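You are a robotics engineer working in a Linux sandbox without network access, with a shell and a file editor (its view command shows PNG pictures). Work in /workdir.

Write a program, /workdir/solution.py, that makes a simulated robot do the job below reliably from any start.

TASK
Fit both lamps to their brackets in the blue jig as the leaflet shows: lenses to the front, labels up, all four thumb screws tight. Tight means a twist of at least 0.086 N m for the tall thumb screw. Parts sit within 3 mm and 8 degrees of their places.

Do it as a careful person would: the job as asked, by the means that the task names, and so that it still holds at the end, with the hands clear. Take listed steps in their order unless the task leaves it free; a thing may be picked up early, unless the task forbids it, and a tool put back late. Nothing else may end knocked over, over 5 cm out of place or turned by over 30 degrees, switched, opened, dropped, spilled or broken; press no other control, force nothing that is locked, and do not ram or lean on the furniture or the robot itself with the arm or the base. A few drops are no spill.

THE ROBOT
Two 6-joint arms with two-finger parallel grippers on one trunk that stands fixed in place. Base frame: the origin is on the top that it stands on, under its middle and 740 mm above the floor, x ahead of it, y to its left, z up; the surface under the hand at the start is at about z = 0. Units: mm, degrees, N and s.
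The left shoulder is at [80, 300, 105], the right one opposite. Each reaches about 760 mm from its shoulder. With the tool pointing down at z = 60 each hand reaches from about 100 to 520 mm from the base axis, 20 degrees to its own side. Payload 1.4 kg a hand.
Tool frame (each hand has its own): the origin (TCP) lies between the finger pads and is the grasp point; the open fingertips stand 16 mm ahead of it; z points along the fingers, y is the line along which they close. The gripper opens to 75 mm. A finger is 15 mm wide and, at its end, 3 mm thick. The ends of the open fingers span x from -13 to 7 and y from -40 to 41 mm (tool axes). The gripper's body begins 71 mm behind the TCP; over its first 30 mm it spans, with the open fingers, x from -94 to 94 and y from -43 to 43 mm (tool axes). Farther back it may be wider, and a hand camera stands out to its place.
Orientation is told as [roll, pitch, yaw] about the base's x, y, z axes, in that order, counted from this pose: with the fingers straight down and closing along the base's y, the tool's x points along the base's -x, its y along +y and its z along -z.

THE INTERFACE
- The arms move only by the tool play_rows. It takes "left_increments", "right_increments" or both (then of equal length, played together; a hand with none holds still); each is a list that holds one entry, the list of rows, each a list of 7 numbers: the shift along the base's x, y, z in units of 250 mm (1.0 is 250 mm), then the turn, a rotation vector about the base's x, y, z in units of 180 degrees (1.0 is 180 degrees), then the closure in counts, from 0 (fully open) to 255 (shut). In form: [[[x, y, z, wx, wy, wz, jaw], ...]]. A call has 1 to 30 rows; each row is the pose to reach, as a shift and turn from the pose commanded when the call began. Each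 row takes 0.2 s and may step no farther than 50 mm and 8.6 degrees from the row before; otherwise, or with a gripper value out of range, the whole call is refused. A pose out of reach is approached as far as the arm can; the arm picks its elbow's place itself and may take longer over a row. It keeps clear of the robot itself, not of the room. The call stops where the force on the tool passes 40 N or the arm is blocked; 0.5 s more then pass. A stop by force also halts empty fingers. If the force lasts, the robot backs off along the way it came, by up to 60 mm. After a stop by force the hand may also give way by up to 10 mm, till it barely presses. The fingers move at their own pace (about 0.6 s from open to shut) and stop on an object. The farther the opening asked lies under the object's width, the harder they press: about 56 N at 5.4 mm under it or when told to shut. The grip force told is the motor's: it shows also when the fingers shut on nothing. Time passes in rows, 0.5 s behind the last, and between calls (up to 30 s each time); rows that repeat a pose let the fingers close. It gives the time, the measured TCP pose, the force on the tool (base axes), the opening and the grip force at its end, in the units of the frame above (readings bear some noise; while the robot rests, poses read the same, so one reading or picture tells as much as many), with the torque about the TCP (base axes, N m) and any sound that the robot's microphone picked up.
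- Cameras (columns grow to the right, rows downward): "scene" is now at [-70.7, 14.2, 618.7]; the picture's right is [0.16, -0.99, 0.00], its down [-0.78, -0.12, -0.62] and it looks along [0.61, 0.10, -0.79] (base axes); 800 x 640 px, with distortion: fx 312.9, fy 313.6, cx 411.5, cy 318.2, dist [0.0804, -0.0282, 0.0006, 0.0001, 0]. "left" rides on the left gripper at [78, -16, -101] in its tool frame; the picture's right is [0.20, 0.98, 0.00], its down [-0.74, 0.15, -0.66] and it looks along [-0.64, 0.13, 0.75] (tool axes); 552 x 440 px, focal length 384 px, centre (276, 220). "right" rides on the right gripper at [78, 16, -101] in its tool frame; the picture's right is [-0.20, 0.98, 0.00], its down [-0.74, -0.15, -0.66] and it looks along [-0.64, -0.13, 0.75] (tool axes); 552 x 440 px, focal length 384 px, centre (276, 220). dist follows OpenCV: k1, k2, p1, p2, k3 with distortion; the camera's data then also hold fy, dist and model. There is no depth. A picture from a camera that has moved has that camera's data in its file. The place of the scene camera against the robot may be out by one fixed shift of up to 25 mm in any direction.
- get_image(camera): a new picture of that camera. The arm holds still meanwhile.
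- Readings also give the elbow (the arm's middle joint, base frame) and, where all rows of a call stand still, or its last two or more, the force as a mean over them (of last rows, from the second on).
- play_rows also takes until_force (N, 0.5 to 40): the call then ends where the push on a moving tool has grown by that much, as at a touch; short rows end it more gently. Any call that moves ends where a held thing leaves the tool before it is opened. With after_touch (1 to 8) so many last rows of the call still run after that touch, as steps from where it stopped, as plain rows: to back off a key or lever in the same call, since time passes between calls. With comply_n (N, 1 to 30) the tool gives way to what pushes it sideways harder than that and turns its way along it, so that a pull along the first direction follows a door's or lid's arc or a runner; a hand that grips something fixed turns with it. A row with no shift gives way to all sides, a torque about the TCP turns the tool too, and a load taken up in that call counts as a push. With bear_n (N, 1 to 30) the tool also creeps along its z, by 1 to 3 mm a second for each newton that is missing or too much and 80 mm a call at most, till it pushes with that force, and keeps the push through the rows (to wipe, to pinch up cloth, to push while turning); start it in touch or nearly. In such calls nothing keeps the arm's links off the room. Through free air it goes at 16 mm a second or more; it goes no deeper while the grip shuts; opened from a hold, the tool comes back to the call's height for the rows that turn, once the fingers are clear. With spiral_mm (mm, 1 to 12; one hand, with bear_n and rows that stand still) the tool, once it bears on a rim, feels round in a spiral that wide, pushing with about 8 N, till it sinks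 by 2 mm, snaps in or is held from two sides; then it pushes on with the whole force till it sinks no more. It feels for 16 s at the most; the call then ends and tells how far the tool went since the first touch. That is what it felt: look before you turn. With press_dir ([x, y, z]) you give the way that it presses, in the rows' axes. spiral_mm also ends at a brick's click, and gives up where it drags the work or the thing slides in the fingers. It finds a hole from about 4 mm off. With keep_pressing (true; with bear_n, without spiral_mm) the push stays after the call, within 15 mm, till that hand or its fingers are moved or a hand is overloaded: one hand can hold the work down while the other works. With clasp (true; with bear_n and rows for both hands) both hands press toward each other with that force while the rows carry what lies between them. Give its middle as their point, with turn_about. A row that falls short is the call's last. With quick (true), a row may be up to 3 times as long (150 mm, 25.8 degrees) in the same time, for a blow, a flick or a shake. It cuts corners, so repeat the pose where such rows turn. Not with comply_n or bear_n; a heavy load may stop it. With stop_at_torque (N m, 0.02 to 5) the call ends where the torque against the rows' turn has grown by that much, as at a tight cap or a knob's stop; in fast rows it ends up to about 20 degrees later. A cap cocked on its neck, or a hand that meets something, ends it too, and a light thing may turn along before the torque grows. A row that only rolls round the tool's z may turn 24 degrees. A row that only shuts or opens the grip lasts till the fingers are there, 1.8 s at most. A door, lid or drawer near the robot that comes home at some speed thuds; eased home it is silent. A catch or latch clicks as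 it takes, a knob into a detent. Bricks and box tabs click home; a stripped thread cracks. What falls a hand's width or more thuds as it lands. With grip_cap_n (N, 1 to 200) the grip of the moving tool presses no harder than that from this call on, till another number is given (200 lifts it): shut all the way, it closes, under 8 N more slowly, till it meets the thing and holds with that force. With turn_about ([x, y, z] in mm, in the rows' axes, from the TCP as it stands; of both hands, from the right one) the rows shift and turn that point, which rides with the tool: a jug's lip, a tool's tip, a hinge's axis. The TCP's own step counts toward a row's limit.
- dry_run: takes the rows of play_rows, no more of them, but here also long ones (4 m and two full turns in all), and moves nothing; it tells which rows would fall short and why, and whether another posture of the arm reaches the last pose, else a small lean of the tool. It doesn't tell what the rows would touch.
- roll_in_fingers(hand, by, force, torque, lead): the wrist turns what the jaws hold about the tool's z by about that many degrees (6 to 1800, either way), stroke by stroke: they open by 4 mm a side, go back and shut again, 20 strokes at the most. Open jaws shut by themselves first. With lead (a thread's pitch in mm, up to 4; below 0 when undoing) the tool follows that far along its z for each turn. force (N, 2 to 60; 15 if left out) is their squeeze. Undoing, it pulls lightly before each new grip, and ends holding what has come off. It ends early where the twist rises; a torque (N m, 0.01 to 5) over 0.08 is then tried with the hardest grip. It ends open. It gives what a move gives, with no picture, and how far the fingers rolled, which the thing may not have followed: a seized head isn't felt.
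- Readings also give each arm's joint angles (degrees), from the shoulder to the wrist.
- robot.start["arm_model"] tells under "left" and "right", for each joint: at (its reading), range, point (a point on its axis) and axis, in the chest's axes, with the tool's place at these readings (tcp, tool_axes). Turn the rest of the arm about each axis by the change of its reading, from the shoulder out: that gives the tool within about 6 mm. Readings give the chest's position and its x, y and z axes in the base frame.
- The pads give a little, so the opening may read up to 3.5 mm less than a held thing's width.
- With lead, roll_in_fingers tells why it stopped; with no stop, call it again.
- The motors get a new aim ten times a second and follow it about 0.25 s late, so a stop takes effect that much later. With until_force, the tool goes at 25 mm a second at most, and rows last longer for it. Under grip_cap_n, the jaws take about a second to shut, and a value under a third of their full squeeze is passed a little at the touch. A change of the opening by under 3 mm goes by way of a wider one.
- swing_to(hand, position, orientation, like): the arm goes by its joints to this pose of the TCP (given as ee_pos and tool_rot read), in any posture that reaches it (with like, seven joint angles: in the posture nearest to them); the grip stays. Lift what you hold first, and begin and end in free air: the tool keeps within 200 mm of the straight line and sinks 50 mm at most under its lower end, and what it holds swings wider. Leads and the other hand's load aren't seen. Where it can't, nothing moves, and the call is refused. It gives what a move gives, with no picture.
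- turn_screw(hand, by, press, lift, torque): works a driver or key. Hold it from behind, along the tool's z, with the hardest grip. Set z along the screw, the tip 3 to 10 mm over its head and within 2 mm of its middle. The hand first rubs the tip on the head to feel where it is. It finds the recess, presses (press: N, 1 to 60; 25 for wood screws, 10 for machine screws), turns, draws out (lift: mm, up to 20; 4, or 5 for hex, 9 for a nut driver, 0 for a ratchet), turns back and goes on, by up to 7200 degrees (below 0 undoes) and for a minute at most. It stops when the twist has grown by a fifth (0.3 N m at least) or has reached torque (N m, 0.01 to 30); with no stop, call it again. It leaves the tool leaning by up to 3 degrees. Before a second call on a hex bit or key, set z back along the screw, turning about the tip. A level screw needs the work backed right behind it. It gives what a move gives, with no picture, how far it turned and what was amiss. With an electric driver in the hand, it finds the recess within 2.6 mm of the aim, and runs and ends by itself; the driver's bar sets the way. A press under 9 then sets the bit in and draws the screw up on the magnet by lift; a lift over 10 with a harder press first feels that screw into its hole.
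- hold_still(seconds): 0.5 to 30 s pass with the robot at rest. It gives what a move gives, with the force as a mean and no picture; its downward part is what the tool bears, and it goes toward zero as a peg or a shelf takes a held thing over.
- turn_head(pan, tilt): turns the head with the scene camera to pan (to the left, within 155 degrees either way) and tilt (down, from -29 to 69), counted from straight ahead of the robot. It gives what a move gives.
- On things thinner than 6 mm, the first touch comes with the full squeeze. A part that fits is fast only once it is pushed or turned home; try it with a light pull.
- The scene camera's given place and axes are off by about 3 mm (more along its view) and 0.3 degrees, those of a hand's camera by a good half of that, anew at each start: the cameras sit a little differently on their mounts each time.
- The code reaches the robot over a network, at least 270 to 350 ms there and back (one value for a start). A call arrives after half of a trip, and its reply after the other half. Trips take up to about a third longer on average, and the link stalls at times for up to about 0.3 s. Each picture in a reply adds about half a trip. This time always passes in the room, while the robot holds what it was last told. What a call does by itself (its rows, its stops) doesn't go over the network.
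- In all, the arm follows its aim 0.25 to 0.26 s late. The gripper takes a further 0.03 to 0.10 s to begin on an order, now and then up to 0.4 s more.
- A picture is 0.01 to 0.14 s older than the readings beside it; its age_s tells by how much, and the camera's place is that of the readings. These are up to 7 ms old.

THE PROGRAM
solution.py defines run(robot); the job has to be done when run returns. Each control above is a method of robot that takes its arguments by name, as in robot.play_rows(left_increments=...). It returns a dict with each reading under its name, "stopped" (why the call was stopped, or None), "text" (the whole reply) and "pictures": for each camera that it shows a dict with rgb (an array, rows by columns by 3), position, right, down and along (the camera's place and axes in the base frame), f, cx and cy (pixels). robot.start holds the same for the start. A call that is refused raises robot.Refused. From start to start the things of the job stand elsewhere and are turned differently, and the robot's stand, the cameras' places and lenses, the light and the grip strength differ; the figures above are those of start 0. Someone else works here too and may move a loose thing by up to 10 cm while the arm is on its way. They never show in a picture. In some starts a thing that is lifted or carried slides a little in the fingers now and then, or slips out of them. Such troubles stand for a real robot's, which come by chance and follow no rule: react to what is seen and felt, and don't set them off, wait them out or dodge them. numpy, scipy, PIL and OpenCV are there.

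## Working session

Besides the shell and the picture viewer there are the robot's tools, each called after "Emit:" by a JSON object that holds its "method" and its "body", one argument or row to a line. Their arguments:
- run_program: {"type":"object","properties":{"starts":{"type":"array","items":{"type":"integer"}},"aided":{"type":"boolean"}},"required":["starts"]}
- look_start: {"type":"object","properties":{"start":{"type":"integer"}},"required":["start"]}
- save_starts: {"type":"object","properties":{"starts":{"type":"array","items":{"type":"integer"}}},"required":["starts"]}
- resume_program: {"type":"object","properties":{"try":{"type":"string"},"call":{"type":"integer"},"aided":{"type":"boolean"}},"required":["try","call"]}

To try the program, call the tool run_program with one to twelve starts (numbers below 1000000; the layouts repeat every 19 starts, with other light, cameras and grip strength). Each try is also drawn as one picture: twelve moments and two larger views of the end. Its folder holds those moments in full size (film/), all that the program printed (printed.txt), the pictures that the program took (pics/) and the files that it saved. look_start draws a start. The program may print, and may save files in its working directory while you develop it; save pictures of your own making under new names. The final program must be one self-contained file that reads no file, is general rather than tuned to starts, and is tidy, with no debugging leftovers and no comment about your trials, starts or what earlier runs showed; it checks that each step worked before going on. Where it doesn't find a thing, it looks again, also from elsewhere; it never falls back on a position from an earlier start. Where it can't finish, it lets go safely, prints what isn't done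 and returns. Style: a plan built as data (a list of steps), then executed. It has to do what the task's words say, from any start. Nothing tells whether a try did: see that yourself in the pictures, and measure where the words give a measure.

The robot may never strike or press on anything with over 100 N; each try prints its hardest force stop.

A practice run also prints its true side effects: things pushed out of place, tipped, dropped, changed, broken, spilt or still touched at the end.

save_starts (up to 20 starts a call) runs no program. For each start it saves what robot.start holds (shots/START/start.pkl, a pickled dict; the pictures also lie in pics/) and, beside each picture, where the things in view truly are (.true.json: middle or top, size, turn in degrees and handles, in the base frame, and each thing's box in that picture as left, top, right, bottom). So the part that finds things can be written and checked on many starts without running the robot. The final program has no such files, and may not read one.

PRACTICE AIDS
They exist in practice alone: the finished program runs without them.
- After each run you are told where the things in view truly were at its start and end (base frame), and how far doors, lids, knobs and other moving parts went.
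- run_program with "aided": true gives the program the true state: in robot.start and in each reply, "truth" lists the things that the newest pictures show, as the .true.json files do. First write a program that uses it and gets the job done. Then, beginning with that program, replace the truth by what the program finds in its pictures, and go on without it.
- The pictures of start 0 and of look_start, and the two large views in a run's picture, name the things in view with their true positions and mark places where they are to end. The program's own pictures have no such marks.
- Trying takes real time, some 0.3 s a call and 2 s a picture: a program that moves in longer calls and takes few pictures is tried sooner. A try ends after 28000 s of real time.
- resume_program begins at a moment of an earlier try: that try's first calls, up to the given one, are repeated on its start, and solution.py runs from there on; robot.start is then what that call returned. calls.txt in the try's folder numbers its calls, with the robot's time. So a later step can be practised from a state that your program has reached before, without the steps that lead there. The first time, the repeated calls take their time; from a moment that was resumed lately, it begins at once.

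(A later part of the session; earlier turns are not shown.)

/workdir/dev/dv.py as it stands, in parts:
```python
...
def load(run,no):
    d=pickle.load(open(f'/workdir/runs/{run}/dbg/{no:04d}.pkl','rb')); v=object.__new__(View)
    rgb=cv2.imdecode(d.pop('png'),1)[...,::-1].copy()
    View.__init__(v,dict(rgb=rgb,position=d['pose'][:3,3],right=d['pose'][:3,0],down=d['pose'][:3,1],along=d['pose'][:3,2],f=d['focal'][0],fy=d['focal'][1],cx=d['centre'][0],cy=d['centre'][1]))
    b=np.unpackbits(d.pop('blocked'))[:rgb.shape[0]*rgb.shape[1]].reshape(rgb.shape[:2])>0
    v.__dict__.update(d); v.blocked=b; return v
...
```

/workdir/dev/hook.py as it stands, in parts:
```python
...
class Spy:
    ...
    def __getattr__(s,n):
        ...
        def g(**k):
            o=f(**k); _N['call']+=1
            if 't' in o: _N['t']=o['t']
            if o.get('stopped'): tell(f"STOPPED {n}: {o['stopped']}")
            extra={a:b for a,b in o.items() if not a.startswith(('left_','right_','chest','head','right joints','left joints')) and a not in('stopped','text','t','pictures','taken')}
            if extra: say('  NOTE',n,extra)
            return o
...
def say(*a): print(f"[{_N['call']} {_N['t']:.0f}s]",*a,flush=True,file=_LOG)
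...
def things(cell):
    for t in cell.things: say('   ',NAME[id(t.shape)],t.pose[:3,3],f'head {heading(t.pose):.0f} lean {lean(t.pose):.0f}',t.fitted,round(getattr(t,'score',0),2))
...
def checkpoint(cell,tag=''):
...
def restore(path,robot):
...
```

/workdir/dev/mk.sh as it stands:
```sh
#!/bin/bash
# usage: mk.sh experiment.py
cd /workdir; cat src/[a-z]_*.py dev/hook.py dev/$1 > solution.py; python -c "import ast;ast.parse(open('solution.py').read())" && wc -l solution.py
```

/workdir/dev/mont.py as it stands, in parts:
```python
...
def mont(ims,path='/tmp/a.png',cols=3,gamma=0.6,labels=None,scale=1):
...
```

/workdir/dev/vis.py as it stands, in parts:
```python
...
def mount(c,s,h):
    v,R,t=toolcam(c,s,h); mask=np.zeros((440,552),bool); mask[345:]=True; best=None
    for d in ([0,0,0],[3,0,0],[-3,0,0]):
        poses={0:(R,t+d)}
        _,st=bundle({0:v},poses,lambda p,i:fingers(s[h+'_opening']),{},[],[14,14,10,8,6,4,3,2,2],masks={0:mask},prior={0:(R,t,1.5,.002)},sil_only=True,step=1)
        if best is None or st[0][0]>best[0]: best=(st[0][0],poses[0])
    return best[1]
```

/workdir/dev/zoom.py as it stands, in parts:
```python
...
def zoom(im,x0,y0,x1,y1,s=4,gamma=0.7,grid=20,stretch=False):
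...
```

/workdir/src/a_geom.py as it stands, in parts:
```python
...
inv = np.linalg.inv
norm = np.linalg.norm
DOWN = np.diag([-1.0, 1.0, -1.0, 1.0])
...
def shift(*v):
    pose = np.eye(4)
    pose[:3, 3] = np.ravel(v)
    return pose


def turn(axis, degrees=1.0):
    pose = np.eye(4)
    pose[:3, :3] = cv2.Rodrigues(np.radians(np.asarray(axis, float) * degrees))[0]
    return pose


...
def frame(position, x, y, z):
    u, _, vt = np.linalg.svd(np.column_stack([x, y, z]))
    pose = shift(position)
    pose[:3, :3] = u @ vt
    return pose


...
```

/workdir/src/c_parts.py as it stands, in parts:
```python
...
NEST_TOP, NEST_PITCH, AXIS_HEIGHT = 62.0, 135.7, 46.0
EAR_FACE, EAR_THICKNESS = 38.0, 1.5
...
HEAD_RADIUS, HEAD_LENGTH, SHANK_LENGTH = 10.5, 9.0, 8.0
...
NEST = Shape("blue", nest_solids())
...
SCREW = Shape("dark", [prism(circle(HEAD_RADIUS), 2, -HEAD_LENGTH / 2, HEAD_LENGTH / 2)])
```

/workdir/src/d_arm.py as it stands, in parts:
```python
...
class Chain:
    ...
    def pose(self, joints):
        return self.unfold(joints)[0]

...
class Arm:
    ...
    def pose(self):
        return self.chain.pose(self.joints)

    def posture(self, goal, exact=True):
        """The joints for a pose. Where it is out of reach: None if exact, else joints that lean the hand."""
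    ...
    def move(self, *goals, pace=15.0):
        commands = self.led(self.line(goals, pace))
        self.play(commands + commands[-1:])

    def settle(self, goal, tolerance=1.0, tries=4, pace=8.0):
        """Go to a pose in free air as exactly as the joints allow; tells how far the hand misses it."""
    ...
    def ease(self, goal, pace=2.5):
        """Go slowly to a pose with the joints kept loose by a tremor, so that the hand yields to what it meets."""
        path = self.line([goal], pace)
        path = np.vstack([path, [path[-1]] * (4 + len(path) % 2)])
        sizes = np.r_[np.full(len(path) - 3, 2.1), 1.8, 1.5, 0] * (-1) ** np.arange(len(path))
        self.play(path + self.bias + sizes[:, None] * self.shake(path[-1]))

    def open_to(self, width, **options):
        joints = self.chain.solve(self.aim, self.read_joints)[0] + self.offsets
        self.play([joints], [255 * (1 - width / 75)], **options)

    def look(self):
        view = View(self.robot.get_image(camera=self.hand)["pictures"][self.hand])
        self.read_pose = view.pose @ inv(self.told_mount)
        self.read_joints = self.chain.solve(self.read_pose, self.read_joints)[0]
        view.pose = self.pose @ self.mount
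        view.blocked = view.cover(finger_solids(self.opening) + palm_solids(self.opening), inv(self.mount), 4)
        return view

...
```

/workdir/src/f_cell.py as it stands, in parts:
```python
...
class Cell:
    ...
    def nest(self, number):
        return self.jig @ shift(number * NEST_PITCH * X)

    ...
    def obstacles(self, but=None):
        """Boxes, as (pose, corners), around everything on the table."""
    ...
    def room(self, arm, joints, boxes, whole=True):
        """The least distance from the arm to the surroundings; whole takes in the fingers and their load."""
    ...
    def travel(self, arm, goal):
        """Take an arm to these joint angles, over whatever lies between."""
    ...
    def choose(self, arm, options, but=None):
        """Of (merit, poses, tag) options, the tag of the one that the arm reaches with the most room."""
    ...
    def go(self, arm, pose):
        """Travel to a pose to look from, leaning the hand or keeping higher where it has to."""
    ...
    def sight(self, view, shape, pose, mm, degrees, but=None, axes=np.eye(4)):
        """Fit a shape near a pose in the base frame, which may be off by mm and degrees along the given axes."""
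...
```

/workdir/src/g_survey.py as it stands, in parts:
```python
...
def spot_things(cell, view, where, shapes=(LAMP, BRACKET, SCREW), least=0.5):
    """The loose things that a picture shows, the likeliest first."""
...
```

View /tmp/a.png

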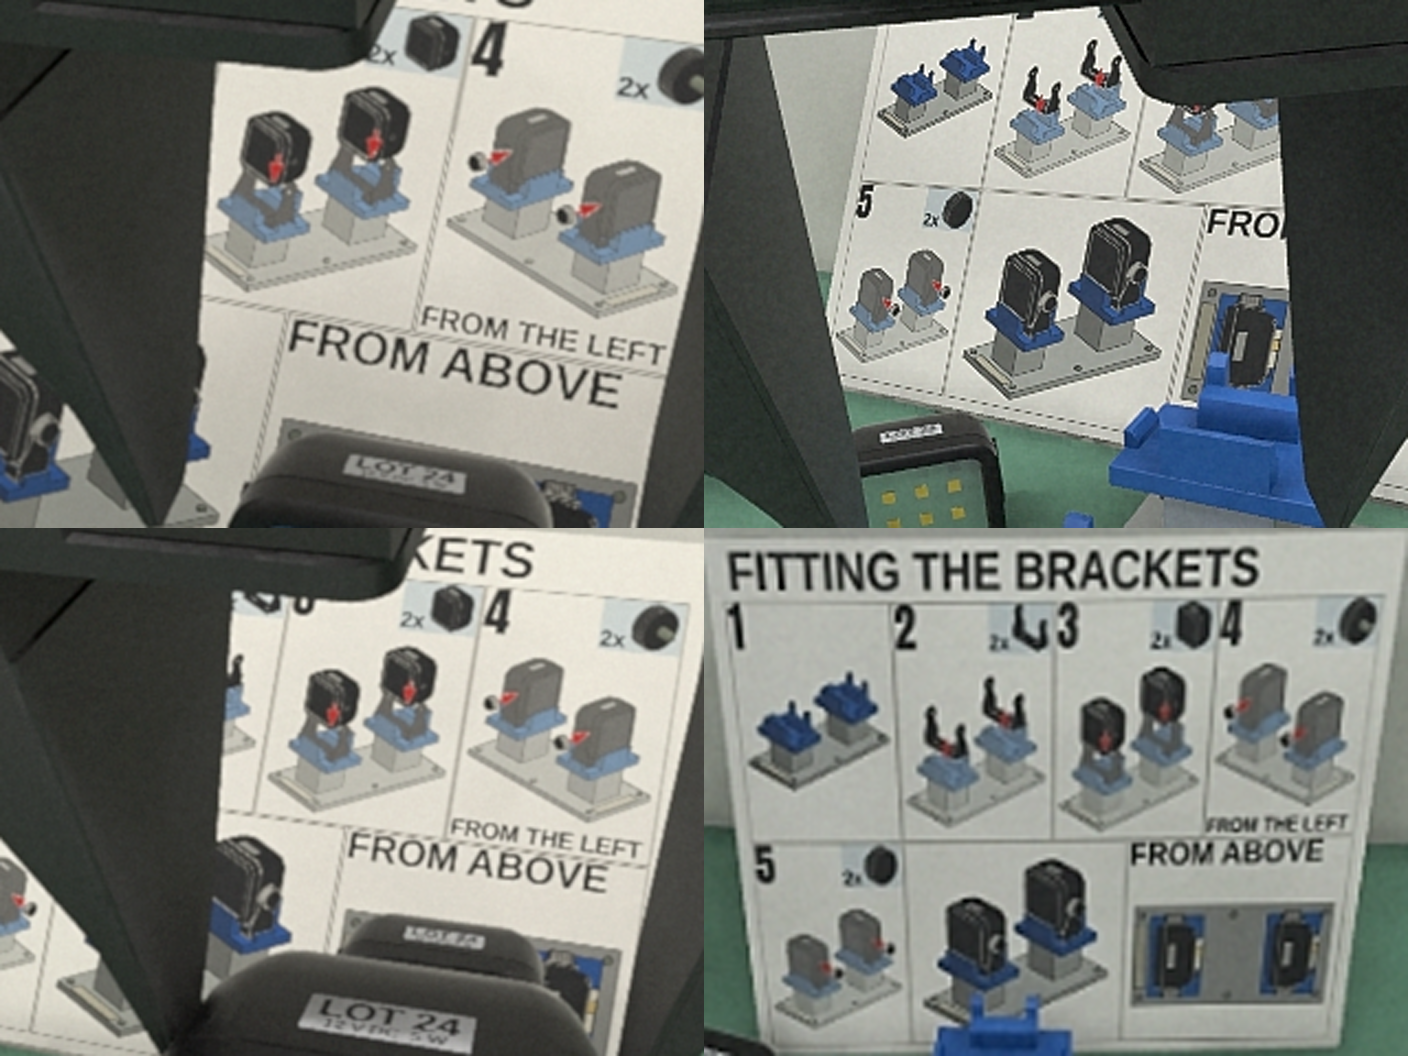

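```bash
cd /workdir; cat > src/i_screws.py <<'E'
# ---------------------------------------------------------------- handling the thumb screws

def screw_grasp(spin, dip, short=1.0):
    """The tool's pose in a screw's frame, with the fingertips ending short of the head's underside."""
    return turn(Z, spin) @ DOWN @ shift(1.6, 0, HEAD_LENGTH / 2 - short) @ turn(Y, dip) @ shift(5.1, 0, -16)


def screw_seat(arm, nest):
    """The pose of a screw of this arm's side when it is home, with its x up."""
    out = arm.side * Y
    return nest @ frame(out * (EAR_FACE + HEAD_LENGTH / 2) + AXIS_HEIGHT * Z, Z, np.cross(out, Z), out)


E
cat > dev/x5.py <<'E'
def truth(o,names=('tall thumb screw',)):
    for t in (o.get('truth') or []):
        if isinstance(t,dict) and t.get('name') in names: say('      TRUE',t['name'],t['centre'],t['yaw'],t['tilt'])
def main(robot):
    cell=restore('/workdir/runs/011_start6/ck/0135.pkl',robot); arm=cell.right
    things(cell)
    say(arm.chain.low,arm.chain.high)
    th=min([t for t in cell.things if t.shape is SCREW],key=lambda t:norm(t.pose[:2,3]-[177,-154]))
    opts=[(0,[th.pose@screw_grasp(s,30),shift(60*Z)@th.pose@screw_grasp(s,30)],s) for s in range(0,360,15)]
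    for m,p,s in opts:
        q=arm.posture(p[0])
        if q is not None: say(s,q,cell.room(arm,q,cell.obstacles(th),False))
    opts=[(-0.05*abs(arm.posture(p[0])[5]) if arm.posture(p[0]) is not None else 0,p,s) for m,p,s in opts]
    spin=cell.choose(arm,opts,but=th); g=screw_grasp(spin,30); say('spin',spin)
    cell.go(arm,shift(60*Z)@th.pose@g)
    v=arm.look(); 
    found=spot_things(cell,v,lambda p:norm(p[:,:2]-th.pose[:2,3],axis=1)<25,[SCREW],.3); say([(f.pose[:3,3],f.score) for f in found])
    th.pose=found[0].pose
    f=cell.sight(v,SCREW,th.pose,[3,3,3],.3,but=th); f=cell.sight(v,SCREW,th.pose,[3,3,.3],.3,but=th); th.pose=f.place
    arm.open_to(36)
    arm.settle(shift(18*Z)@th.pose@g,tolerance=1.5,tries=2)
    v=arm.look()
    f=cell.sight(v,SCREW,th.pose,[3,3,3],.3,but=th); f=cell.sight(v,SCREW,th.pose,[3,3,.3],.3,but=th); th.pose=f.place
    arm.settle(shift(12*Z)@th.pose@g,tolerance=1.0,tries=3)
    checkpoint(cell)
    arm.ease(shift(-2*Z)@th.pose@g,pace=2.5)
    v=arm.look(); f=cell.sight(v,SCREW,th.pose,[3,3,3],.3,but=th)
    arm.open_to(0,grip_cap_n=15)
    v=arm.look(); f=cell.sight(v,SCREW,th.pose,[3,3,3],.3,but=th)
    cell.things.remove(th); arm.load,th.pose=th,inv(arm.pose)@th.pose
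    say('in hand',th.pose[:3,3],inv(g)[:3,3])
    arm.ease(shift(14*Z)@arm.pose); arm.move(shift(40*Z)@arm.pose)
    v=arm.look(); f=cell.sight(v,SCREW,arm.pose@th.pose,[3,3,3],3,but=th); say('in hand',(inv(arm.pose)@f.place)[:3,3])
    checkpoint(cell)
    seat=screw_seat(arm,cell.nest(0))
    for spin,d in ((0,(0,0,70)),(0,(-22,0,25)),(0,(20,0,25)),(0,(0,-22,25)),(0,(0,0,25))):
        goal=seat@shift(d)@screw_grasp(spin,30); q=arm.posture(goal); say(spin,d,q,goal[:3,3])
        if d[2]>50: cell.travel(arm,arm.posture(goal,False))
        else: arm.settle(goal,tolerance=2,tries=1)
        v=arm.look()
        cell.sight(v,NEST,cell.nest(0),2.5,.4); cell.sight(v,SCREW,arm.pose@th.pose,[3,3,3],3,but=th)
    checkpoint(cell)
E
dev/mk.sh x5.py
```

```text
1219 solution.py
```

Emit:
{"method": "resume_program", "body": {
  "try": "011_start6",
  "call": 135
}}

```text
start 6: the program ran to its end; ended at 378 s after 24 calls; force stops 0; side effects: wb screw1l is still touched; picture: runs/014_start6/film.png
truly, at the start (base frame, mm): steel lamp bracket middle [204.0, 114.0, 28.0], turned -30.0 degrees; taped spot lamp middle [398.0, 157.0, 33.0], turned -49.0 degrees; steel lamp bracket middle [295.0, 261.0, 28.0], turned -60.0 degrees; taped spot lamp middle [433.0, 304.0, 33.0], turned -97.0 degrees; tall thumb screw middle [204.0, -250.0, 17.0], turned -74.0 degrees; tall thumb screw middle [190.0, -202.0, 17.0], turned -74.0 degrees; tall thumb screw middle [177.0, -154.0, 17.0], turned -74.0 degrees; tall thumb screw middle [380.0, -156.0, 9.0], turned -161.0 degrees; leaflet middle [616.0, 135.0, 133.0], turned -92.0 degrees; screw holder middle [183.0, -178.0, 8.0], turned -74.0 degrees
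truly, at the end (base frame, mm): steel lamp bracket middle [435.0, 20.0, 90.0], turned 90.0 degrees; taped spot lamp middle [441.0, 21.0, 108.0], turned -90.0 degrees; steel lamp bracket middle [299.0, 20.0, 90.0], turned -90.0 degrees; taped spot lamp middle [305.0, 20.0, 108.0], turned -90.0 degrees; tall thumb screw middle [204.0, -250.0, 17.0], turned -74.0 degrees; tall thumb screw middle [191.0, -202.0, 17.0], turned -74.0 degrees; tall thumb screw middle [300.0, -45.0, 109.0], turned 7.0 degrees; screw holder middle [184.0, -178.0, 8.0], turned -74.0 degrees; white tray middle [57.0, 745.0, 13.0], turned -90.0 degrees; leaflet middle [616.0, 135.0, 133.0], turned -92.0 degrees
```

```bash
cd /workdir; cat runs/014_start6/log.txt | cut -c1-220; python dev/dv.py 014_start6 "N" 3 0.9
```

```text
[135 0s]     SCREW [ 375.61 -158.83   20.5 ] head 0 lean 0 False 0.74
[135 0s]     SCREW [ 206.3  -254.97   20.5 ] head 0 lean 0 False 0.6
[135 0s]     SCREW [ 179.35 -159.22   20.5 ] head 0 lean 0 False 0.59
[135 0s]     SCREW [ 193.44 -207.27   20.5 ] head 0 lean 0 False 0.58
[135 0s]     BRACKET [438.21  14.22  60.55] head -1 lean 0 True 0.77
[135 0s]     BRACKET [302.29  16.04  60.98] head -1 lean 0 True 0.77
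[135 0s]     LAMP [439.01  14.92 106.82] head -1 lean 0 True 0.8
[135 0s]     LAMP [302.25  15.56 107.37] head -1 lean 0 True 0.78
[135 0s] [-148.  -88.    2.  -88.    2. -118.] [173. 118. 175.  88. 178. 118.]
[135 0s] 0 [ 30.13  17.74 118.34  70.47  75.47  26.68] 43.56417133901027
[135 0s] 15 [ 35.93  20.88 114.21  73.26  79.72  18.32] 38.17359394662898
[135 0s] 30 [ 41.85  22.91 111.44  75.13  84.11  10.29] 17.009745015130903
[135 0s] 45 [ 47.84  23.82 110.18  75.98  88.59   2.45] -10.573636585424033
[135 0s] 60 [ 53.84  23.61 110.47  75.78  93.08  -5.34] -16.961411303046127
[135 0s] 75 [ 59.81  22.27 112.31  74.54  97.53 -13.24] 14.989623390985749
[135 0s] 90 [ 65.69  19.83 115.61  72.32 101.88 -21.37] 43.39259767524756
[135 0s] 105 [ 71.41  16.28 120.2   69.21 106.06 -29.91] 43.56402123739328
[135 0s] 120 [ 76.89  11.6  125.88  65.38 109.99 -39.04] 43.56402630977375
[135 0s] 135 [ 81.98   5.7  132.43  61.02 113.55 -49.  ] 43.56328717790077
[135 0s] 150 [ 86.45  -1.6  139.58  56.45 116.6  -60.13] 43.56402138153732
[135 0s] 165 [ 89.91 -10.7  147.04  52.12 118.89 -72.91] 43.56418085486803
[135 0s] 180 [ 91.6  -22.23 154.39  48.76 119.99 -88.16] 43.56416061992422
[135 0s] 195 [  89.84  -36.99  160.99   47.42  118.86 -107.37] 43.564170135307016
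[135 0s] 270 [  8.33 -31.04 158.65  47.62  60.35  99.59] 21.152498961866733
[135 0s] 285 [  8.16 -17.58 151.67  49.84  60.24  82.11] 19.56380318460707
[135 0s] 300 [ 10.65  -7.05 144.22  53.67  61.86  67.92] 19.683851092264316
[135 0s] 315 [ 14.56   1.32 136.83  58.16  64.47  55.83] 23.736404076481342
[135 0s] 330 [ 19.3    8.06 129.88  62.69  67.73  45.19] 27.986698768335422
[135 0s] 345 [ 24.55  13.49 123.63  66.88  71.44  35.57] 38.17358516893795
[135 0s] spin 105
[137 332s]     play r 27 at [ 179.15 -154.36   93.69] q-cmd [-0.23 -0.41 -0.39 -0.47 -0.45  0.23] open 75.1 0.1 F [0.2, -1.2, -0.6]
[138 332s] [(array([ 175.98, -157.39,   20.5 ]), 0.9144039154052734)]
[138 332s]   sight SCREW share 0.99 n 32 at [ 175.72 -157.14   19.7 ] moved [-0.26  0.25 -0.8   0.01 -0.01  0.  ]
[138 332s]   sight SCREW share 0.99 n 32 at [ 175.71 -157.19   20.48] moved [-0.28  0.2  -0.02  0.01 -0.01  0.  ]
[139 333s]     play r 1 at [ 179.06 -154.35   93.79] q-cmd [-0.16 -0.46 -0.35 -0.49 -0.39  0.29] open 35.9 0.1 F [-0.2, 0.1, -0.1]
[140 338s]     play r 15 at [ 174.99 -154.47   50.67] q-cmd [-0.1   0.25 -0.21 -0.02 -0.33 -0.19] open 35.9 0.1 F [0.9, 2.3, -0.1]
[140 338s]   settle right 1 calls [-0.2   0.81 -0.72  0.14  0.23 -0.04] bias [ 0.02 -0.31 -0.1   0.03  0.05  0.06]
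[141 338s]   sight SCREW share 0.98 n 59 at [ 175.45 -156.42   19.37] moved [-0.26  0.77 -1.11  0.04 -0.03 -0.  ]
[141 338s]   sight SCREW share 0.97 n 58 at [ 175.38 -156.54   20.42] moved [-0.33  0.66 -0.06  0.05 -0.04 -0.  ]
[142 342s]     play r 10 at [ 174.58 -154.14   45.38] q-cmd [-0.11  0.15 -0.25  0.15 -0.28  0.04] open 35.9 0.1 F [0.6, 1.0, 0.4]
[142 342s]   settle right 1 calls [-0.27  0.5   0.05  0.13  0.09 -0.24] bias [ 0.05 -0.33 -0.03  0.01  0.14  0.01]
[142 342s] checkpoint 
[143 344s]     play r 10 at [ 174.15 -155.04   35.24] q-cmd [ 0.19 -0.59 -0.22  0.84  0.06  0.18] open 35.9 0.0 F [0.2, 1.2, 1.3]
[143 344s]   ease right [-0.7  -0.4   3.91 -0.02 -0.12  0.06]
[144 344s]   sight SCREW share 0.95 n 57 at [ 175.5  -156.26   19.05] moved [ 0.12  0.27 -1.37  0.03 -0.04  0.  ]
[145 347s]     play r 1 at [ 173.85 -155.24   35.24] q-cmd [ 0.14 -0.56 -0.25  0.92 -0.09  0.15] open 20.4 10.9 F [0.5, 0.8, 2.0]
[146 347s]   sight SCREW share 0.90 n 29 at [ 176.78 -156.09   16.44] moved [ 1.4   0.45 -3.98  0.01 -0.01  0.  ]
[146 347s] in hand [-7.33  0.16 14.15] [-4.74 -0.   12.17]
[147 351s]     play r 10 at [ 175.27 -155.21   48.78] q-cmd [ 0.05  0.03  0.2  -0.5   0.    0.19] open 20.4 10.7 F [-0.7, 0.1, -1.5]
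[147 351s]   ease right [-0.1   0.6  -1.57  0.29 -0.18 -0.1 ]
[148 352s]     play r 4 at [ 175.51 -155.51   89.76] q-cmd [-0.03  0.6   1.21 -1.17  0.05 -0.17] open 20.4 11.1 F [0.4, 0.0, -3.3]
[149 352s]   sight SCREW share 0.98 n 29 at [ 177.77 -156.88   74.66] moved [ 0.71  0.16 -0.73  0.87 -1.3  -0.21]
[149 352s] in hand [-7.66 -0.57 14.8 ]
[149 352s] checkpoint 
[149 352s] 0 (0, 0, 70) [ 15.89 -10.54 129.82  34.2   33.98 -58.96] [ 300.18 -110.17  109.52]
[150 358s]     play r 18 at [ 301.24 -112.72  108.39] q-cmd [ 0.06 -0.07 -0.35  0.72  1.4   0.  ] open 20.4 11.1 F [1.8, -0.1, 1.2]
[151 358s]   sight NEST share 0.87 n 86 at [302.05  13.9   58.93] moved [-0.02 -1.32 -2.61  0.3   0.15  0.3 ]
[151 358s]   sight SCREW share 0.00 n 0 at [303.04 -97.89 107.07] moved [ 0.  0.  0. -0.  0.  0.]
[151 358s] 0 (-22, 0, 25) [ 25.28  -7.06 134.01  15.71  38.97 -45.54] [300.86 -65.18  87.52]
[152 363s]     play r 16 at [300.27 -65.51  87.24] q-cmd [ 0.05  0.   -0.09  0.34  0.18  0.04] open 20.4 10.8 F [1.1, -0.6, -0.8]
[152 363s]   settle right 1 calls [-0.58 -0.34 -0.28 -0.26  0.01 -0.05] bias [-0.   -0.26 -0.04 -0.11  0.01  0.02]
[153 363s]   sight NEST share 0.89 n 121 at [300.95  15.11  60.41] moved [-1.12 -0.11 -1.13  0.31  0.05 -0.01]
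[153 363s]   sight SCREW share 0.00 n 0 at [301.63 -49.88  86.25] moved [ 0.  0.  0. -0. -0.  0.]
[153 363s] 0 (20, 0, 25) [ 25.28 -10.19 126.58  26.27  38.97 -45.54] [300.86 -65.18 129.52]
[154 368s]     play r 15 at [300.98 -64.93 131.25] q-cmd [ 0.05 -0.17 -0.18  0.07  0.09  0.17] open 20.4 10.5 F [0.6, 0.2, -0.4]
[154 368s]   settle right 1 calls [ 0.12  0.25  1.72  0.04 -0.33 -0.07] bias [-0.05 -0.12 -0.   -0.09 -0.08 -0.03]
[155 368s]   sight NEST share 0.91 n 67 at [301.75  15.84  60.32] moved [-0.31  0.62 -1.22  0.27  0.14 -0.13]
[155 368s]   sight SCREW share 0.93 n 11 at [303.04 -49.96 130.07] moved [ 0.35  0.06 -0.24  0.03  0.04  0.06]
[155 368s] 0 (0, -22, 25) [ 23.32  -4.08 125.64  23.08  37.81 -48.08] [322.85 -65.51 109.52]
[156 373s]     play r 13 at [321.54 -66.3  108.62] q-cmd [-0.08  0.    0.09  0.35 -0.09 -0.11] open 20.4 10.7 F [0.2, -0.7, -0.7]
[156 373s]   settle right 1 calls [-1.32 -0.8  -0.91 -0.13  0.15  0.06] bias [-0.04 -0.06 -0.1  -0.22 -0.09  0.05]
[157 373s]   sight NEST share 0.88 n 103 at [302.08  15.55  59.84] moved [ 0.01  0.33 -1.7   0.33  0.21  0.07]
[157 373s]   sight SCREW share 1.00 n 19 at [323.81 -51.24 107.49] moved [ 0.31 -0.03 -0.27 -0.37 -0.1  -0.05]
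[157 373s] 0 (0, 0, 25) [ 25.28  -8.95 130.27  21.34  38.97 -45.54] [300.86 -65.18 109.52]
[158 378s]     play r 12 at [300.75 -65.47 108.49] q-cmd [-0.09  0.17  0.06 -0.05 -0.06  0.13] open 20.4 10.5 F [0.0, 0.0, -0.5]
[158 378s]   settle right 1 calls [-0.1  -0.29 -1.03 -0.05  0.1  -0.08] bias [-0.02 -0.08 -0.19 -0.14 -0.1   0.02]
[159 378s]   sight NEST share 0.88 n 110 at [301.57  15.18  60.41] moved [-0.5  -0.04 -1.13  0.33  0.13  0.06]
[159 378s]   sight SCREW share 0.00 n 0 at [302.24 -50.28 107.63] moved [ 0. -0.  0.  0.  0. -0.]
[159 378s] checkpoint 
[138, 141, 144, 146, 149, 151, 153, 155, 157, 159]
```

View /tmp/a.png

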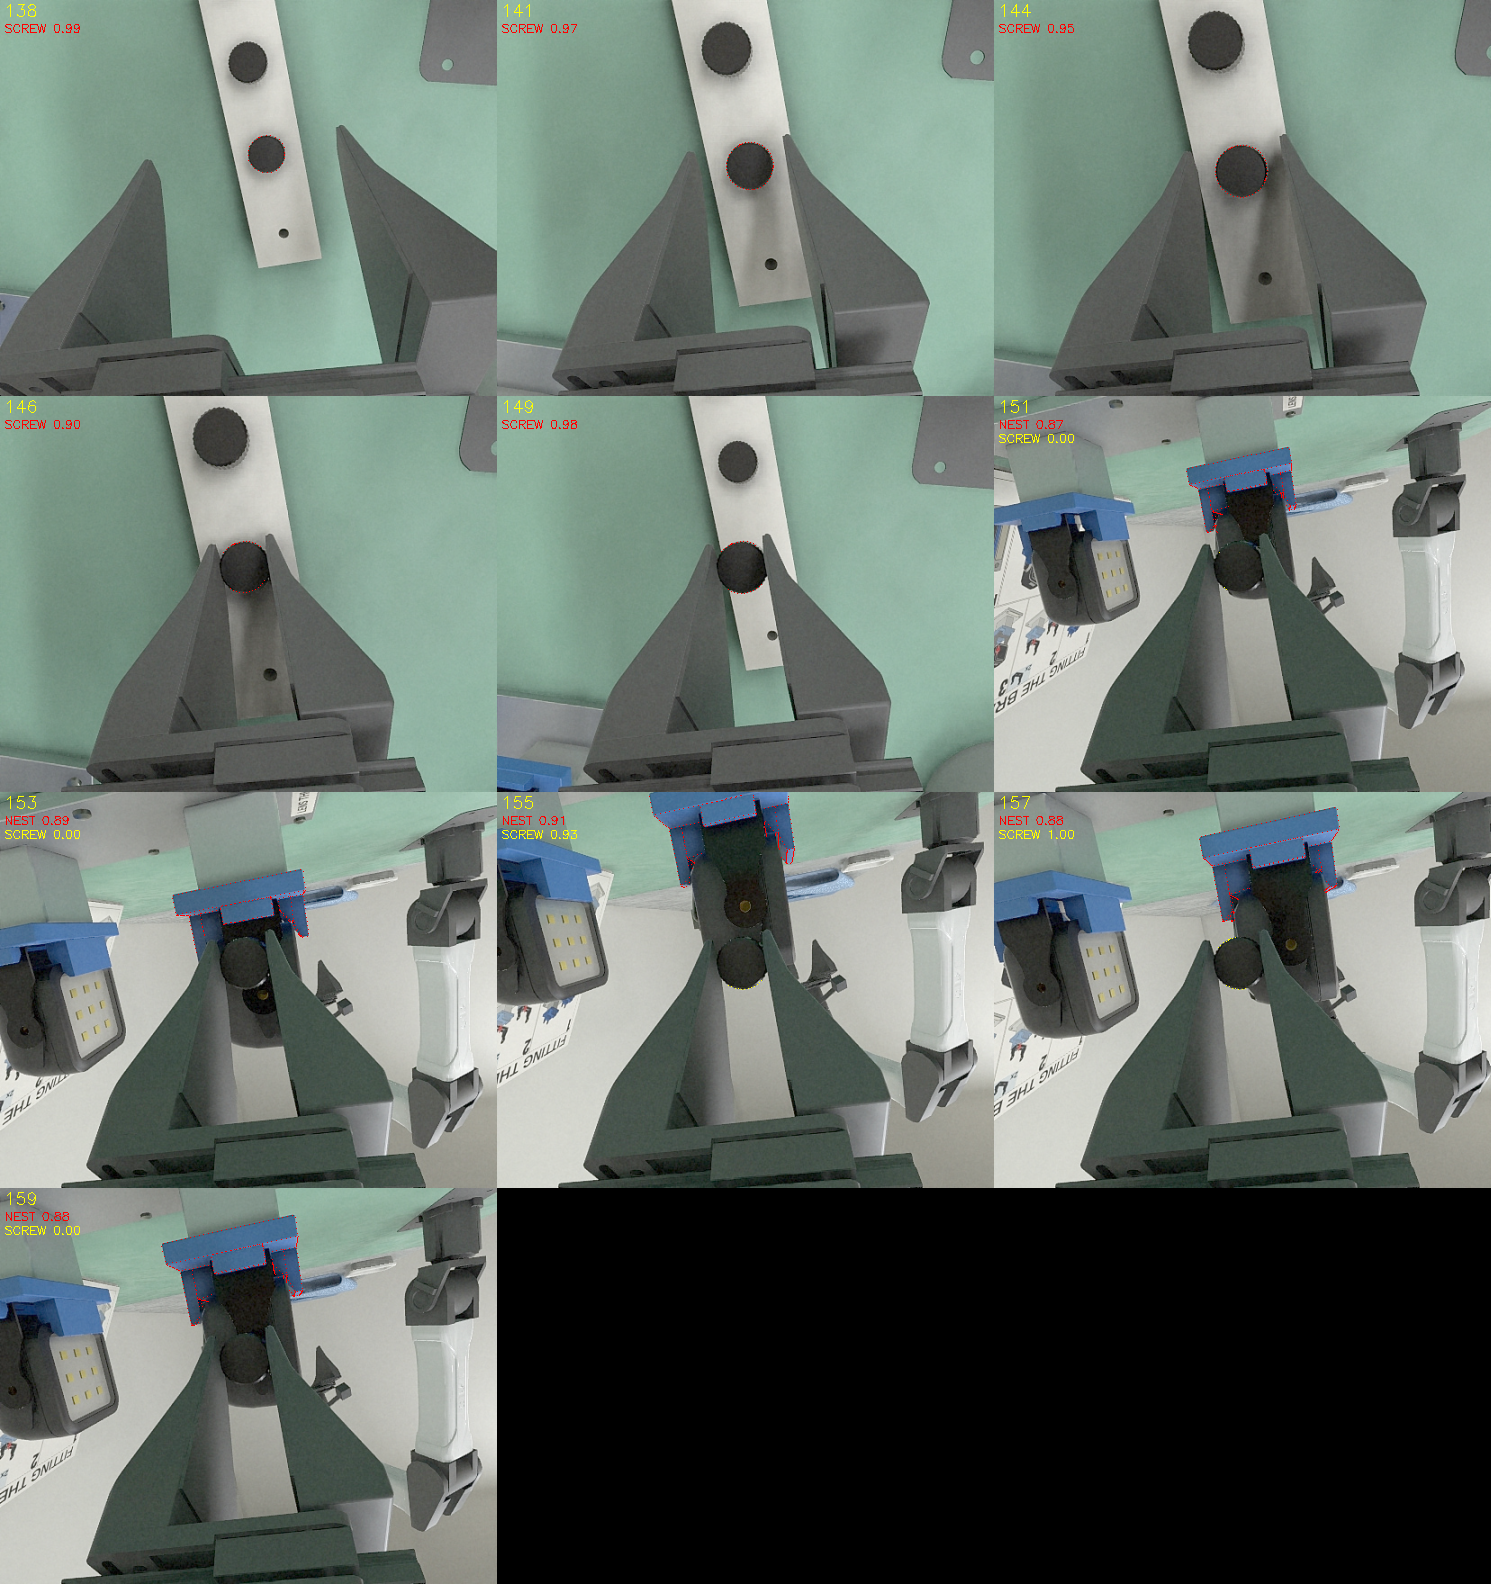

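```bash
cd /workdir; python - <<'E'
import sys; sys.path.insert(0,'dev')
from dv import *
R='014_start6'; ims=[]
for n,c in ((155,(235,80,315,230)),(157,(230,110,360,240)),(153,(230,150,330,250)),(146,(230,20,330,230))):
    v=load(R,n); ims.append(zoom(v.rgb,*c,s=5,gamma=.45))
mont(ims,cols=4,gamma=1,scale=.72)
E
```

```text
(no output)
```

View /tmp/a.png

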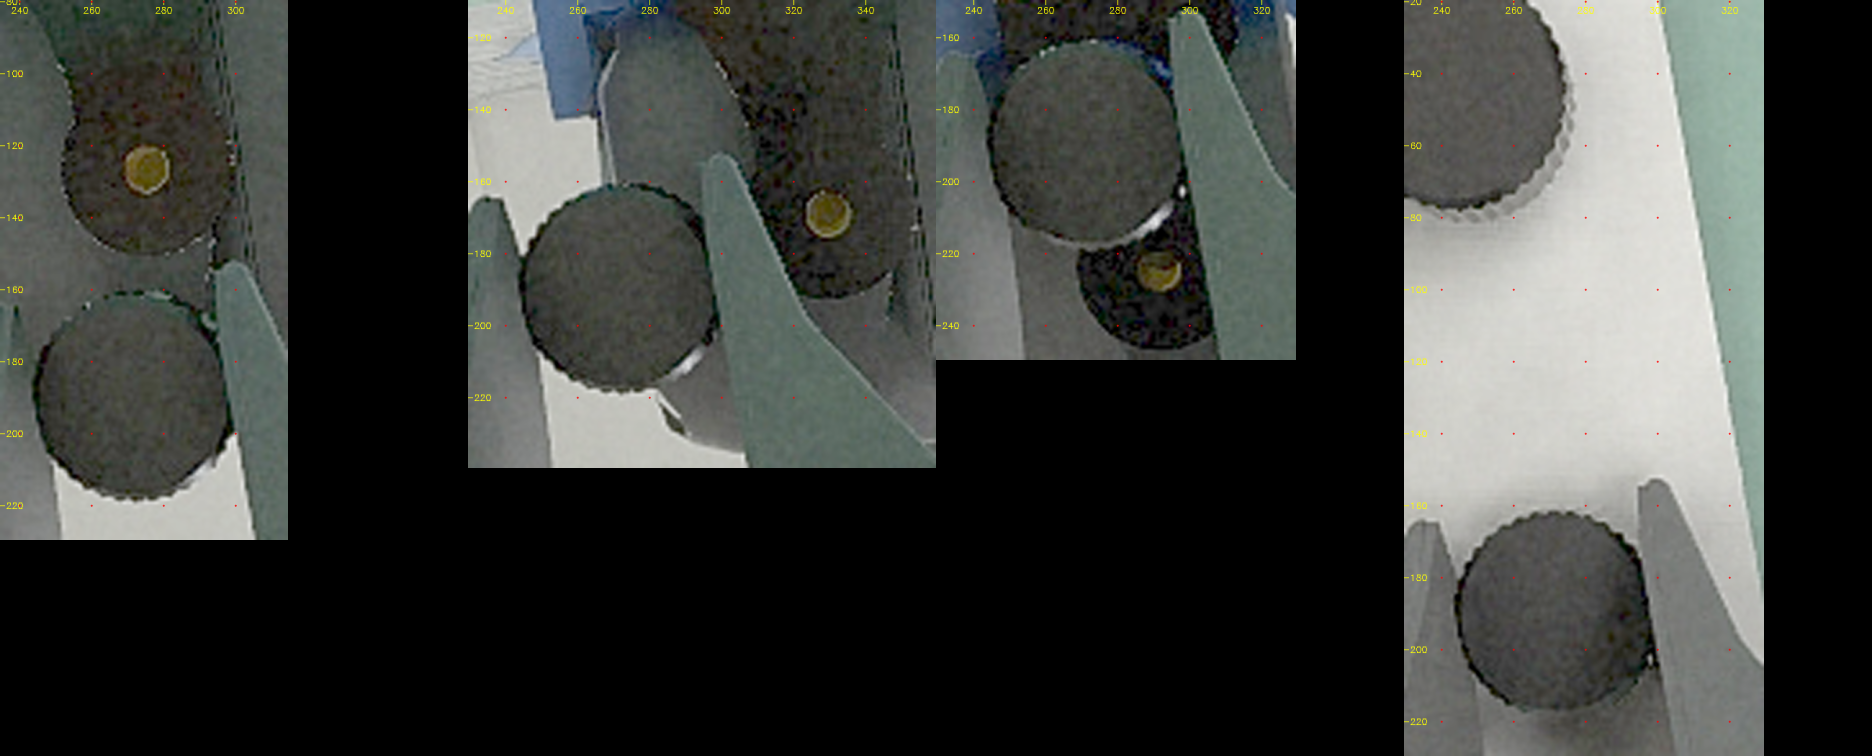

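```bash
cd /workdir; cat >> dev/hook.py <<'E'

def truth(robot,tag='',near=(300,20),cam='right'):
    o=robot.get_image(camera=cam); T=o.get('truth') or []
    if isinstance(T,dict): T=T.get('things',T)
    say('      TRUE',tag,[(t['name'].split()[-1],t['centre'],t['yaw'],t['tilt'],{k:v for k,v in t.items() if k not in('name','centre','yaw','tilt','size','box','foot_top_z')}) for t in T if abs(t['centre'][0]-near[0])<50 and abs(t['centre'][1]-near[1])<90])
    return o
E
sed -i "s/not in('stopped','text','t','pictures','taken')/not in('stopped','text','t','pictures','taken','truth')/" dev/hook.py
cat > dev/x6.py <<'E'
def main(robot):
    cell=restore('/workdir/runs/014_start6/ck/0159.pkl',robot); arm=cell.right; th=arm.load
    o=truth(robot); say(str(o.get('truth'))[:1500])
    cam=arm.mount[:3,3]; p=th.pose[:3,3]; th.pose[:3,3]=cam+(p-cam)*(1-3.7/norm(p-cam)); say(th.pose[:3,3])
    th.pose[:3,:3]=inv(screw_grasp(0,30))[:3,:3]
    nest=cell.nest(0)
    def goal(spin,d): return screw_seat(arm,nest)@shift(0,0,d)@turn(Z,spin)@inv(th.pose)
    for s in range(-50,100,10): say(s,arm.posture(goal(s,5)))
    arm.settle(goal(50,14),tolerance=1.5,tries=2)
    for k in range(2):
        v=arm.look(); f=cell.sight(v,NEST,nest,2.5,.4); nest=f.place
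        say('off',(inv(screw_seat(arm,nest))@arm.pose@th.pose)[:3,3]); truth(robot)
        arm.settle(goal(50,11),tolerance=.6,tries=3)
    say('off',(inv(screw_seat(arm,nest))@arm.pose@th.pose)[:3,3]); truth(robot); checkpoint(cell)
    arm.ease(goal(50,3),pace=1.5)
    say('off',(inv(screw_seat(arm,nest))@arm.pose@th.pose)[:3,3]); truth(robot); checkpoint(cell)
    for a,b in ((50,10),(10,-25)):
        arm.move(*[goal(s,2.5) for s in np.linspace(a,b,6)[1:]],pace=40)
        say('off',(inv(screw_seat(arm,nest))@arm.pose@th.pose)[:3,3]); truth(robot)
    checkpoint(cell)
    arm.ease(goal(-25,9),pace=1.5)
    say('pulled off',(inv(screw_seat(arm,nest))@arm.pose@th.pose)[:3,3]); truth(robot)
E
dev/mk.sh x6.py
```

```text
1205 solution.py
```

Emit:
{"method": "resume_program", "body": {
  "try": "014_start6",
  "call": 159,
  "aided": true
}}

```text
start 6: the program ran to its end; ended at 425 s after 23 calls; force stops 0; side effects: wb screw1l is still touched; picture: runs/015_start6/film.png
truly, at the start (base frame, mm): steel lamp bracket middle [204.0, 114.0, 28.0], turned -30.0 degrees; taped spot lamp middle [398.0, 157.0, 33.0], turned -49.0 degrees; steel lamp bracket middle [295.0, 261.0, 28.0], turned -60.0 degrees; taped spot lamp middle [433.0, 304.0, 33.0], turned -97.0 degrees; tall thumb screw middle [204.0, -250.0, 17.0], turned -74.0 degrees; tall thumb screw middle [190.0, -202.0, 17.0], turned -74.0 degrees; tall thumb screw middle [177.0, -154.0, 17.0], turned -74.0 degrees; tall thumb screw middle [380.0, -156.0, 9.0], turned -161.0 degrees; leaflet middle [616.0, 135.0, 133.0], turned -92.0 degrees; screw holder middle [183.0, -178.0, 8.0], turned -74.0 degrees
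truly, at the end (base frame, mm): steel lamp bracket middle [435.0, 20.0, 90.0], turned 90.0 degrees; taped spot lamp middle [441.0, 21.0, 108.0], turned -90.0 degrees; steel lamp bracket middle [299.0, 20.0, 90.0], turned -90.0 degrees; taped spot lamp middle [305.0, 21.0, 108.0], turned -90.0 degrees; tall thumb screw middle [204.0, -250.0, 17.0], turned -74.0 degrees; tall thumb screw middle [191.0, -202.0, 17.0], turned -74.0 degrees; tall thumb screw middle [302.0, -28.0, 112.0], turned 155.0 degrees; tall thumb screw middle [380.0, -156.0, 9.0], turned -161.0 degrees; screw holder middle [184.0, -178.0, 8.0], turned -74.0 degrees; white tray middle [57.0, 745.0, 13.0], turned -90.0 degrees; leaflet middle [616.0, 135.0, 133.0], turned -92.0 degrees
```

```bash
cd /workdir; cat runs/015_start6/log.txt | cut -c1-1500
```

```text
[160 0s]       TRUE  [('bracket', [299.0, 20.0, 90.0], -90.0, 0, {}), ('lamp', [305.0, 20.0, 108.0], -90.0, 90, {}), ('screw', [300.0, -45.0, 108.0], 19.0, 94, {})]
[160 0s] [{'name': 'steel lamp bracket', 'centre': [435.0, 20.0, 90.0], 'size': [76.0, 29.0, 56.0], 'yaw': 90.0, 'tilt': 0, 'foot_top_z': [62.0, 119.0]}, {'name': 'taped spot lamp', 'centre': [441.0, 21.0, 108.0], 'size': [69.0, 67.0, 54.0], 'yaw': -90.0, 'tilt': 90, 'foot_top_z': [74.0, 142.0]}, {'name': 'steel lamp bracket', 'centre': [299.0, 20.0, 90.0], 'size': [76.0, 29.0, 56.0], 'yaw': -90.0, 'tilt': 0, 'foot_top_z': [62.0, 119.0]}, {'name': 'taped spot lamp', 'centre': [305.0, 20.0, 108.0], 'size': [69.0, 67.0, 54.0], 'yaw': -90.0, 'tilt': 90, 'foot_top_z': [74.0, 142.0]}, {'name': 'tall thumb screw', 'centre': [204.0, -250.0, 17.0], 'size': [21.0, 21.0, 17.0], 'yaw': -74.0, 'tilt': 0, 'foot_top_z': [8.0, 25.0]}, {'name': 'tall thumb screw', 'centre': [191.0, -202.0, 17.0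], 'size': [21.0, 21.0, 17.0], 'yaw': -74.0, 'tilt': 0, 'foot_top_z': [8.0, 25.0]}, {'name': 'tall thumb screw', 'centre': [300.0, -45.0, 108.0], 'size': [21.0, 21.0, 17.0], 'yaw': 19.0, 'tilt': 94, 'foot_top_z': [95.0, 121.0]}, {'name': 'tall thumb screw', 'centre': [380.0, -156.0, 9.0], 'size': [21.0, 21.0, 17.0], 'yaw': -161.0, 'tilt': 0, 'foot_top_z': [0.0, 17.0]}, {'name': 'screw holder', 'centre': [184.0, -178.0, 8.0], 'size': [190.0, 40.0, 16.0], 'yaw': -74.0, 'tilt': 0, 'foot_top_z': [0.0, 16.0]}, {'name': 'white tray', 'centre': [57.0, 745.0, 13.0], 'size': [110.0, 110.0, 25.0], 'yaw': -90.0, 'tilt': 0, 'foot_top_z': [0.0, 25.0]}, {'name': 'leaflet', 'centre': [616.0, 135.0, 133.0], 'size': [4
[160 0s] [-5.18  0.62 11.17]
[160 0s] -50 [ 21.6   23.93  99.94  60.25  18.8  -40.34]
[160 0s] -40 [ 22.56  17.01 105.99  49.69  22.72 -37.97]
[160 0s] -30 [ 23.76  10.5  111.9   40.47  26.95 -37.23]
[160 0s] -20 [ 25.24   4.3  117.78  32.1   31.47 -37.63]
[160 0s] -10 [ 27.02  -1.59 123.68  24.24  36.28 -38.92]
[160 0s] 0 [ 29.09  -7.12 129.62  16.66  41.38 -40.96]
[160 0s] 10 [ 31.46 -12.18 135.59   9.15  46.73 -43.69]
[160 0s] 20 [ 34.11 -16.62 141.59   1.47  52.29 -47.1 ]
[160 0s] 30 [ 36.96 -20.19 147.58  -6.67  57.93 -51.2 ]
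[160 0s] 40 [ 39.89 -22.52 153.53 -15.67  63.5  -56.03]
[160 0s] 50 [ 42.74 -23.02 159.35 -26.15  68.72 -61.59]
[160 0s] 60 [ 45.31 -20.77 164.87 -38.97  73.3  -67.88]
[160 0s] 70 [ 47.36 -14.36 169.77 -55.29  76.89 -74.82]
[160 0s] 80 None
[160 0s] 90 None
[162 389s]     play r 41 at [299.89 -54.8  104.59] q-cmd [-0.17  0.39  0.14  0.22 -0.1   0.32] open 19.6 14.7 F [-0.4, 0.7, -1.5]
[163 392s]     play r 9 at [300.2  -54.   110.16] q-cmd [-0.18 -0.27  0.14 -0.2  -0.31 -0.03] open 19.6 14.9 F [-1.5, -1.3, -0.9]
[163 392s]   settle right 3 calls [-0.39 -0.47  1.43  0.36 -0.24  0.07] bias [ 0.1  -0.02 -0.44 -0.06  0.02 -0.19]
[164 392s]   sight NEST share 0.89 n 115 at [302.56  15.13  63.75] moved [ 0.49 -0.09  2.21  0.43  0.25 -0.24]
[164 392s] off [ 0.21 -1.07 14.9 ]
[165 392s]       TRUE  [('bracket', [299.0, 20.0, 90.0], -90.0, 0, {}), ('lamp', [305.0, 20.0, 108.0], -90.0, 90, {}), ('screw', [302.0, -33.0, 107.0], 6.0, 92, {})]
[166 395s]     play r 10 at [300.35 -50.83 110.14] q-cmd [-0.03  0.07 -0.01  0.07 -0.24 -0.08] open 19.6 14.4 F [1.2, 0.1, -0.5]
[167 398s]     play r 9 at [301.72 -50.76 109.34] q-cmd [-0.17  0.55 -0.12 -0.22 -0.23 -0.1 ] open 19.6 14.4 F [0.6, 0.3, -0.7]
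[168 401s]     play r 9 at [300.62 -51.05 109.25] q-cmd [-0.06  0.23 -0.02  0.09 -0.17 -0.1 ] open 19.6 14.3 F [1.2, -0.4, -2.2]
[168 401s]   settle right 3 calls [-0.43 -0.08 -1.2  -0.11  0.13  0.09] bias [ 0.14 -0.26 -0.53  0.12  0.2  -0.16]
[169 401s]   sight NEST share 0.92 n 118 at [302.23  15.35  64.11] moved [-0.33  0.23  0.36  0.17 -0.   -0.04]
[169 401s] off [-0.94 -1.67 11.93]
[170 401s]       TRUE  [('bracket', [299.0, 20.0, 90.0], -90.0, 0, {}), ('lamp', [305.0, 20.0, 108.0], -90.0, 90, {}), ('screw', [302.0, -30.0, 106.0], 5.0, 92, {})]
[171 405s]     play r 10 at [299.97 -49.45 110.24] q-cmd [ 0.43  0.33 -0.15 -0.08  0.42  0.14] open 19.6 14.6 F [1.1, 0.8, -2.1]
[172 408s]     play r 9 at [301.03 -50.95 109.44] q-cmd [-0.15  0.41 -0.09 -0.05 -0.19 -0.1 ] open 19.6 14.1 F [0.8, -0.2, -1.1]
[173 410s]     play r 9 at [301.89 -50.71 113.32] q-cmd [-0.23 -0.02 -0.4   0.2  -0.22 -0.1 ] open 19.6 14.8 F [0.0, 0.1, -1.5]
[173 410s]   settle right 3 calls [ 1.22  0.18  2.71  0.24 -0.25 -0.04] bias [ 0.03 -0.43 -0.37  0.24  0.06 -0.24]
[173 410s] off [ 2.77 -1.22 10.76]
[174 410s]       TRUE  [('bracket', [299.0, 20.0, 90.0], -90.0, 0, {}), ('lamp', [305.0, 20.0, 108.0], -90.0, 90, {}), ('screw', [304.0, -30.0, 111.0], 5.0, 92, {})]
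[174 410s] checkpoint 
[175 414s]     play r 10 at [299.98 -45.84 107.94] q-cmd [-0.23 -0.48  0.22  1.03  0.04 -0.26] open 19.6 14.7 F [-0.1, -0.4, -0.2]
[175 414s]   ease right [-0.85 -2.95 -2.75 -0.64  0.34 -0.17]
[175 414s] off [-2.86  0.75  6.01]
[176 414s]       TRUE  [('bracket', [299.0, 21.0, 91.0], -90.0, 1, {}), ('lamp', [305.0, 21.0, 108.0], -90.0, 90, {}), ('screw', [302.0, -26.0, 105.0], 5.0, 92, {})]
[176 414s] checkpoint 
[177 417s]     play r 10 at [305.24 -44.37 109.46] q-cmd [ 0.24 -1.09  0.84 -0.9   2.11 -0.78] open 19.6 14.3 F [-4.0, -1.0, -1.9]
[177 417s] off [-1.35 -3.78  4.42]
[178 417s]       TRUE  [('bracket', [300.0, 22.0, 93.0], -90.0, 4, {}), ('lamp', [305.0, 23.0, 108.0], -90.0, 90, {}), ('screw', [304.0, -24.0, 107.0], 10.0, 94, {})]
[179 420s]     play r 6 at [304.48 -45.07 108.26] q-cmd [ 0.11 -1.36  1.04 -0.79  1.98 -0.98] open 19.6 14.1 F [-4.9, -0.7, -1.8]
[179 420s] off [-2.13 -2.33  5.14]
[180 420s]       TRUE  [('bracket', [300.0, 22.0, 93.0], -90.0, 4, {}), ('lamp', [305.0, 23.0, 108.0], -90.0, 90, {}), ('screw', [302.0, -24.0, 109.0], 159.0, 94, {})]
[180 420s] checkpoint 
[181 424s]     play r 10 at [303.22 -49.18 111.82] q-cmd [-0.03 -0.39 -0.02 -0.14  0.25 -0.15] open 19.6 14.6 F [-0.6, -0.3, -0.9]
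[181 424s]   ease right [ 1.04 -0.27  1.64  0.03 -0.73 -0.06]
[181 424s] pulled off [ 1.65 -1.06  9.23]
[182 424s]       TRUE  [('bracket', [299.0, 20.0, 90.0], -90.0, 0, {}), ('lamp', [305.0, 21.0, 108.0], -90.0, 90, {}), ('screw', [302.0, -28.0, 112.0], 155.0, 95, {})]
```

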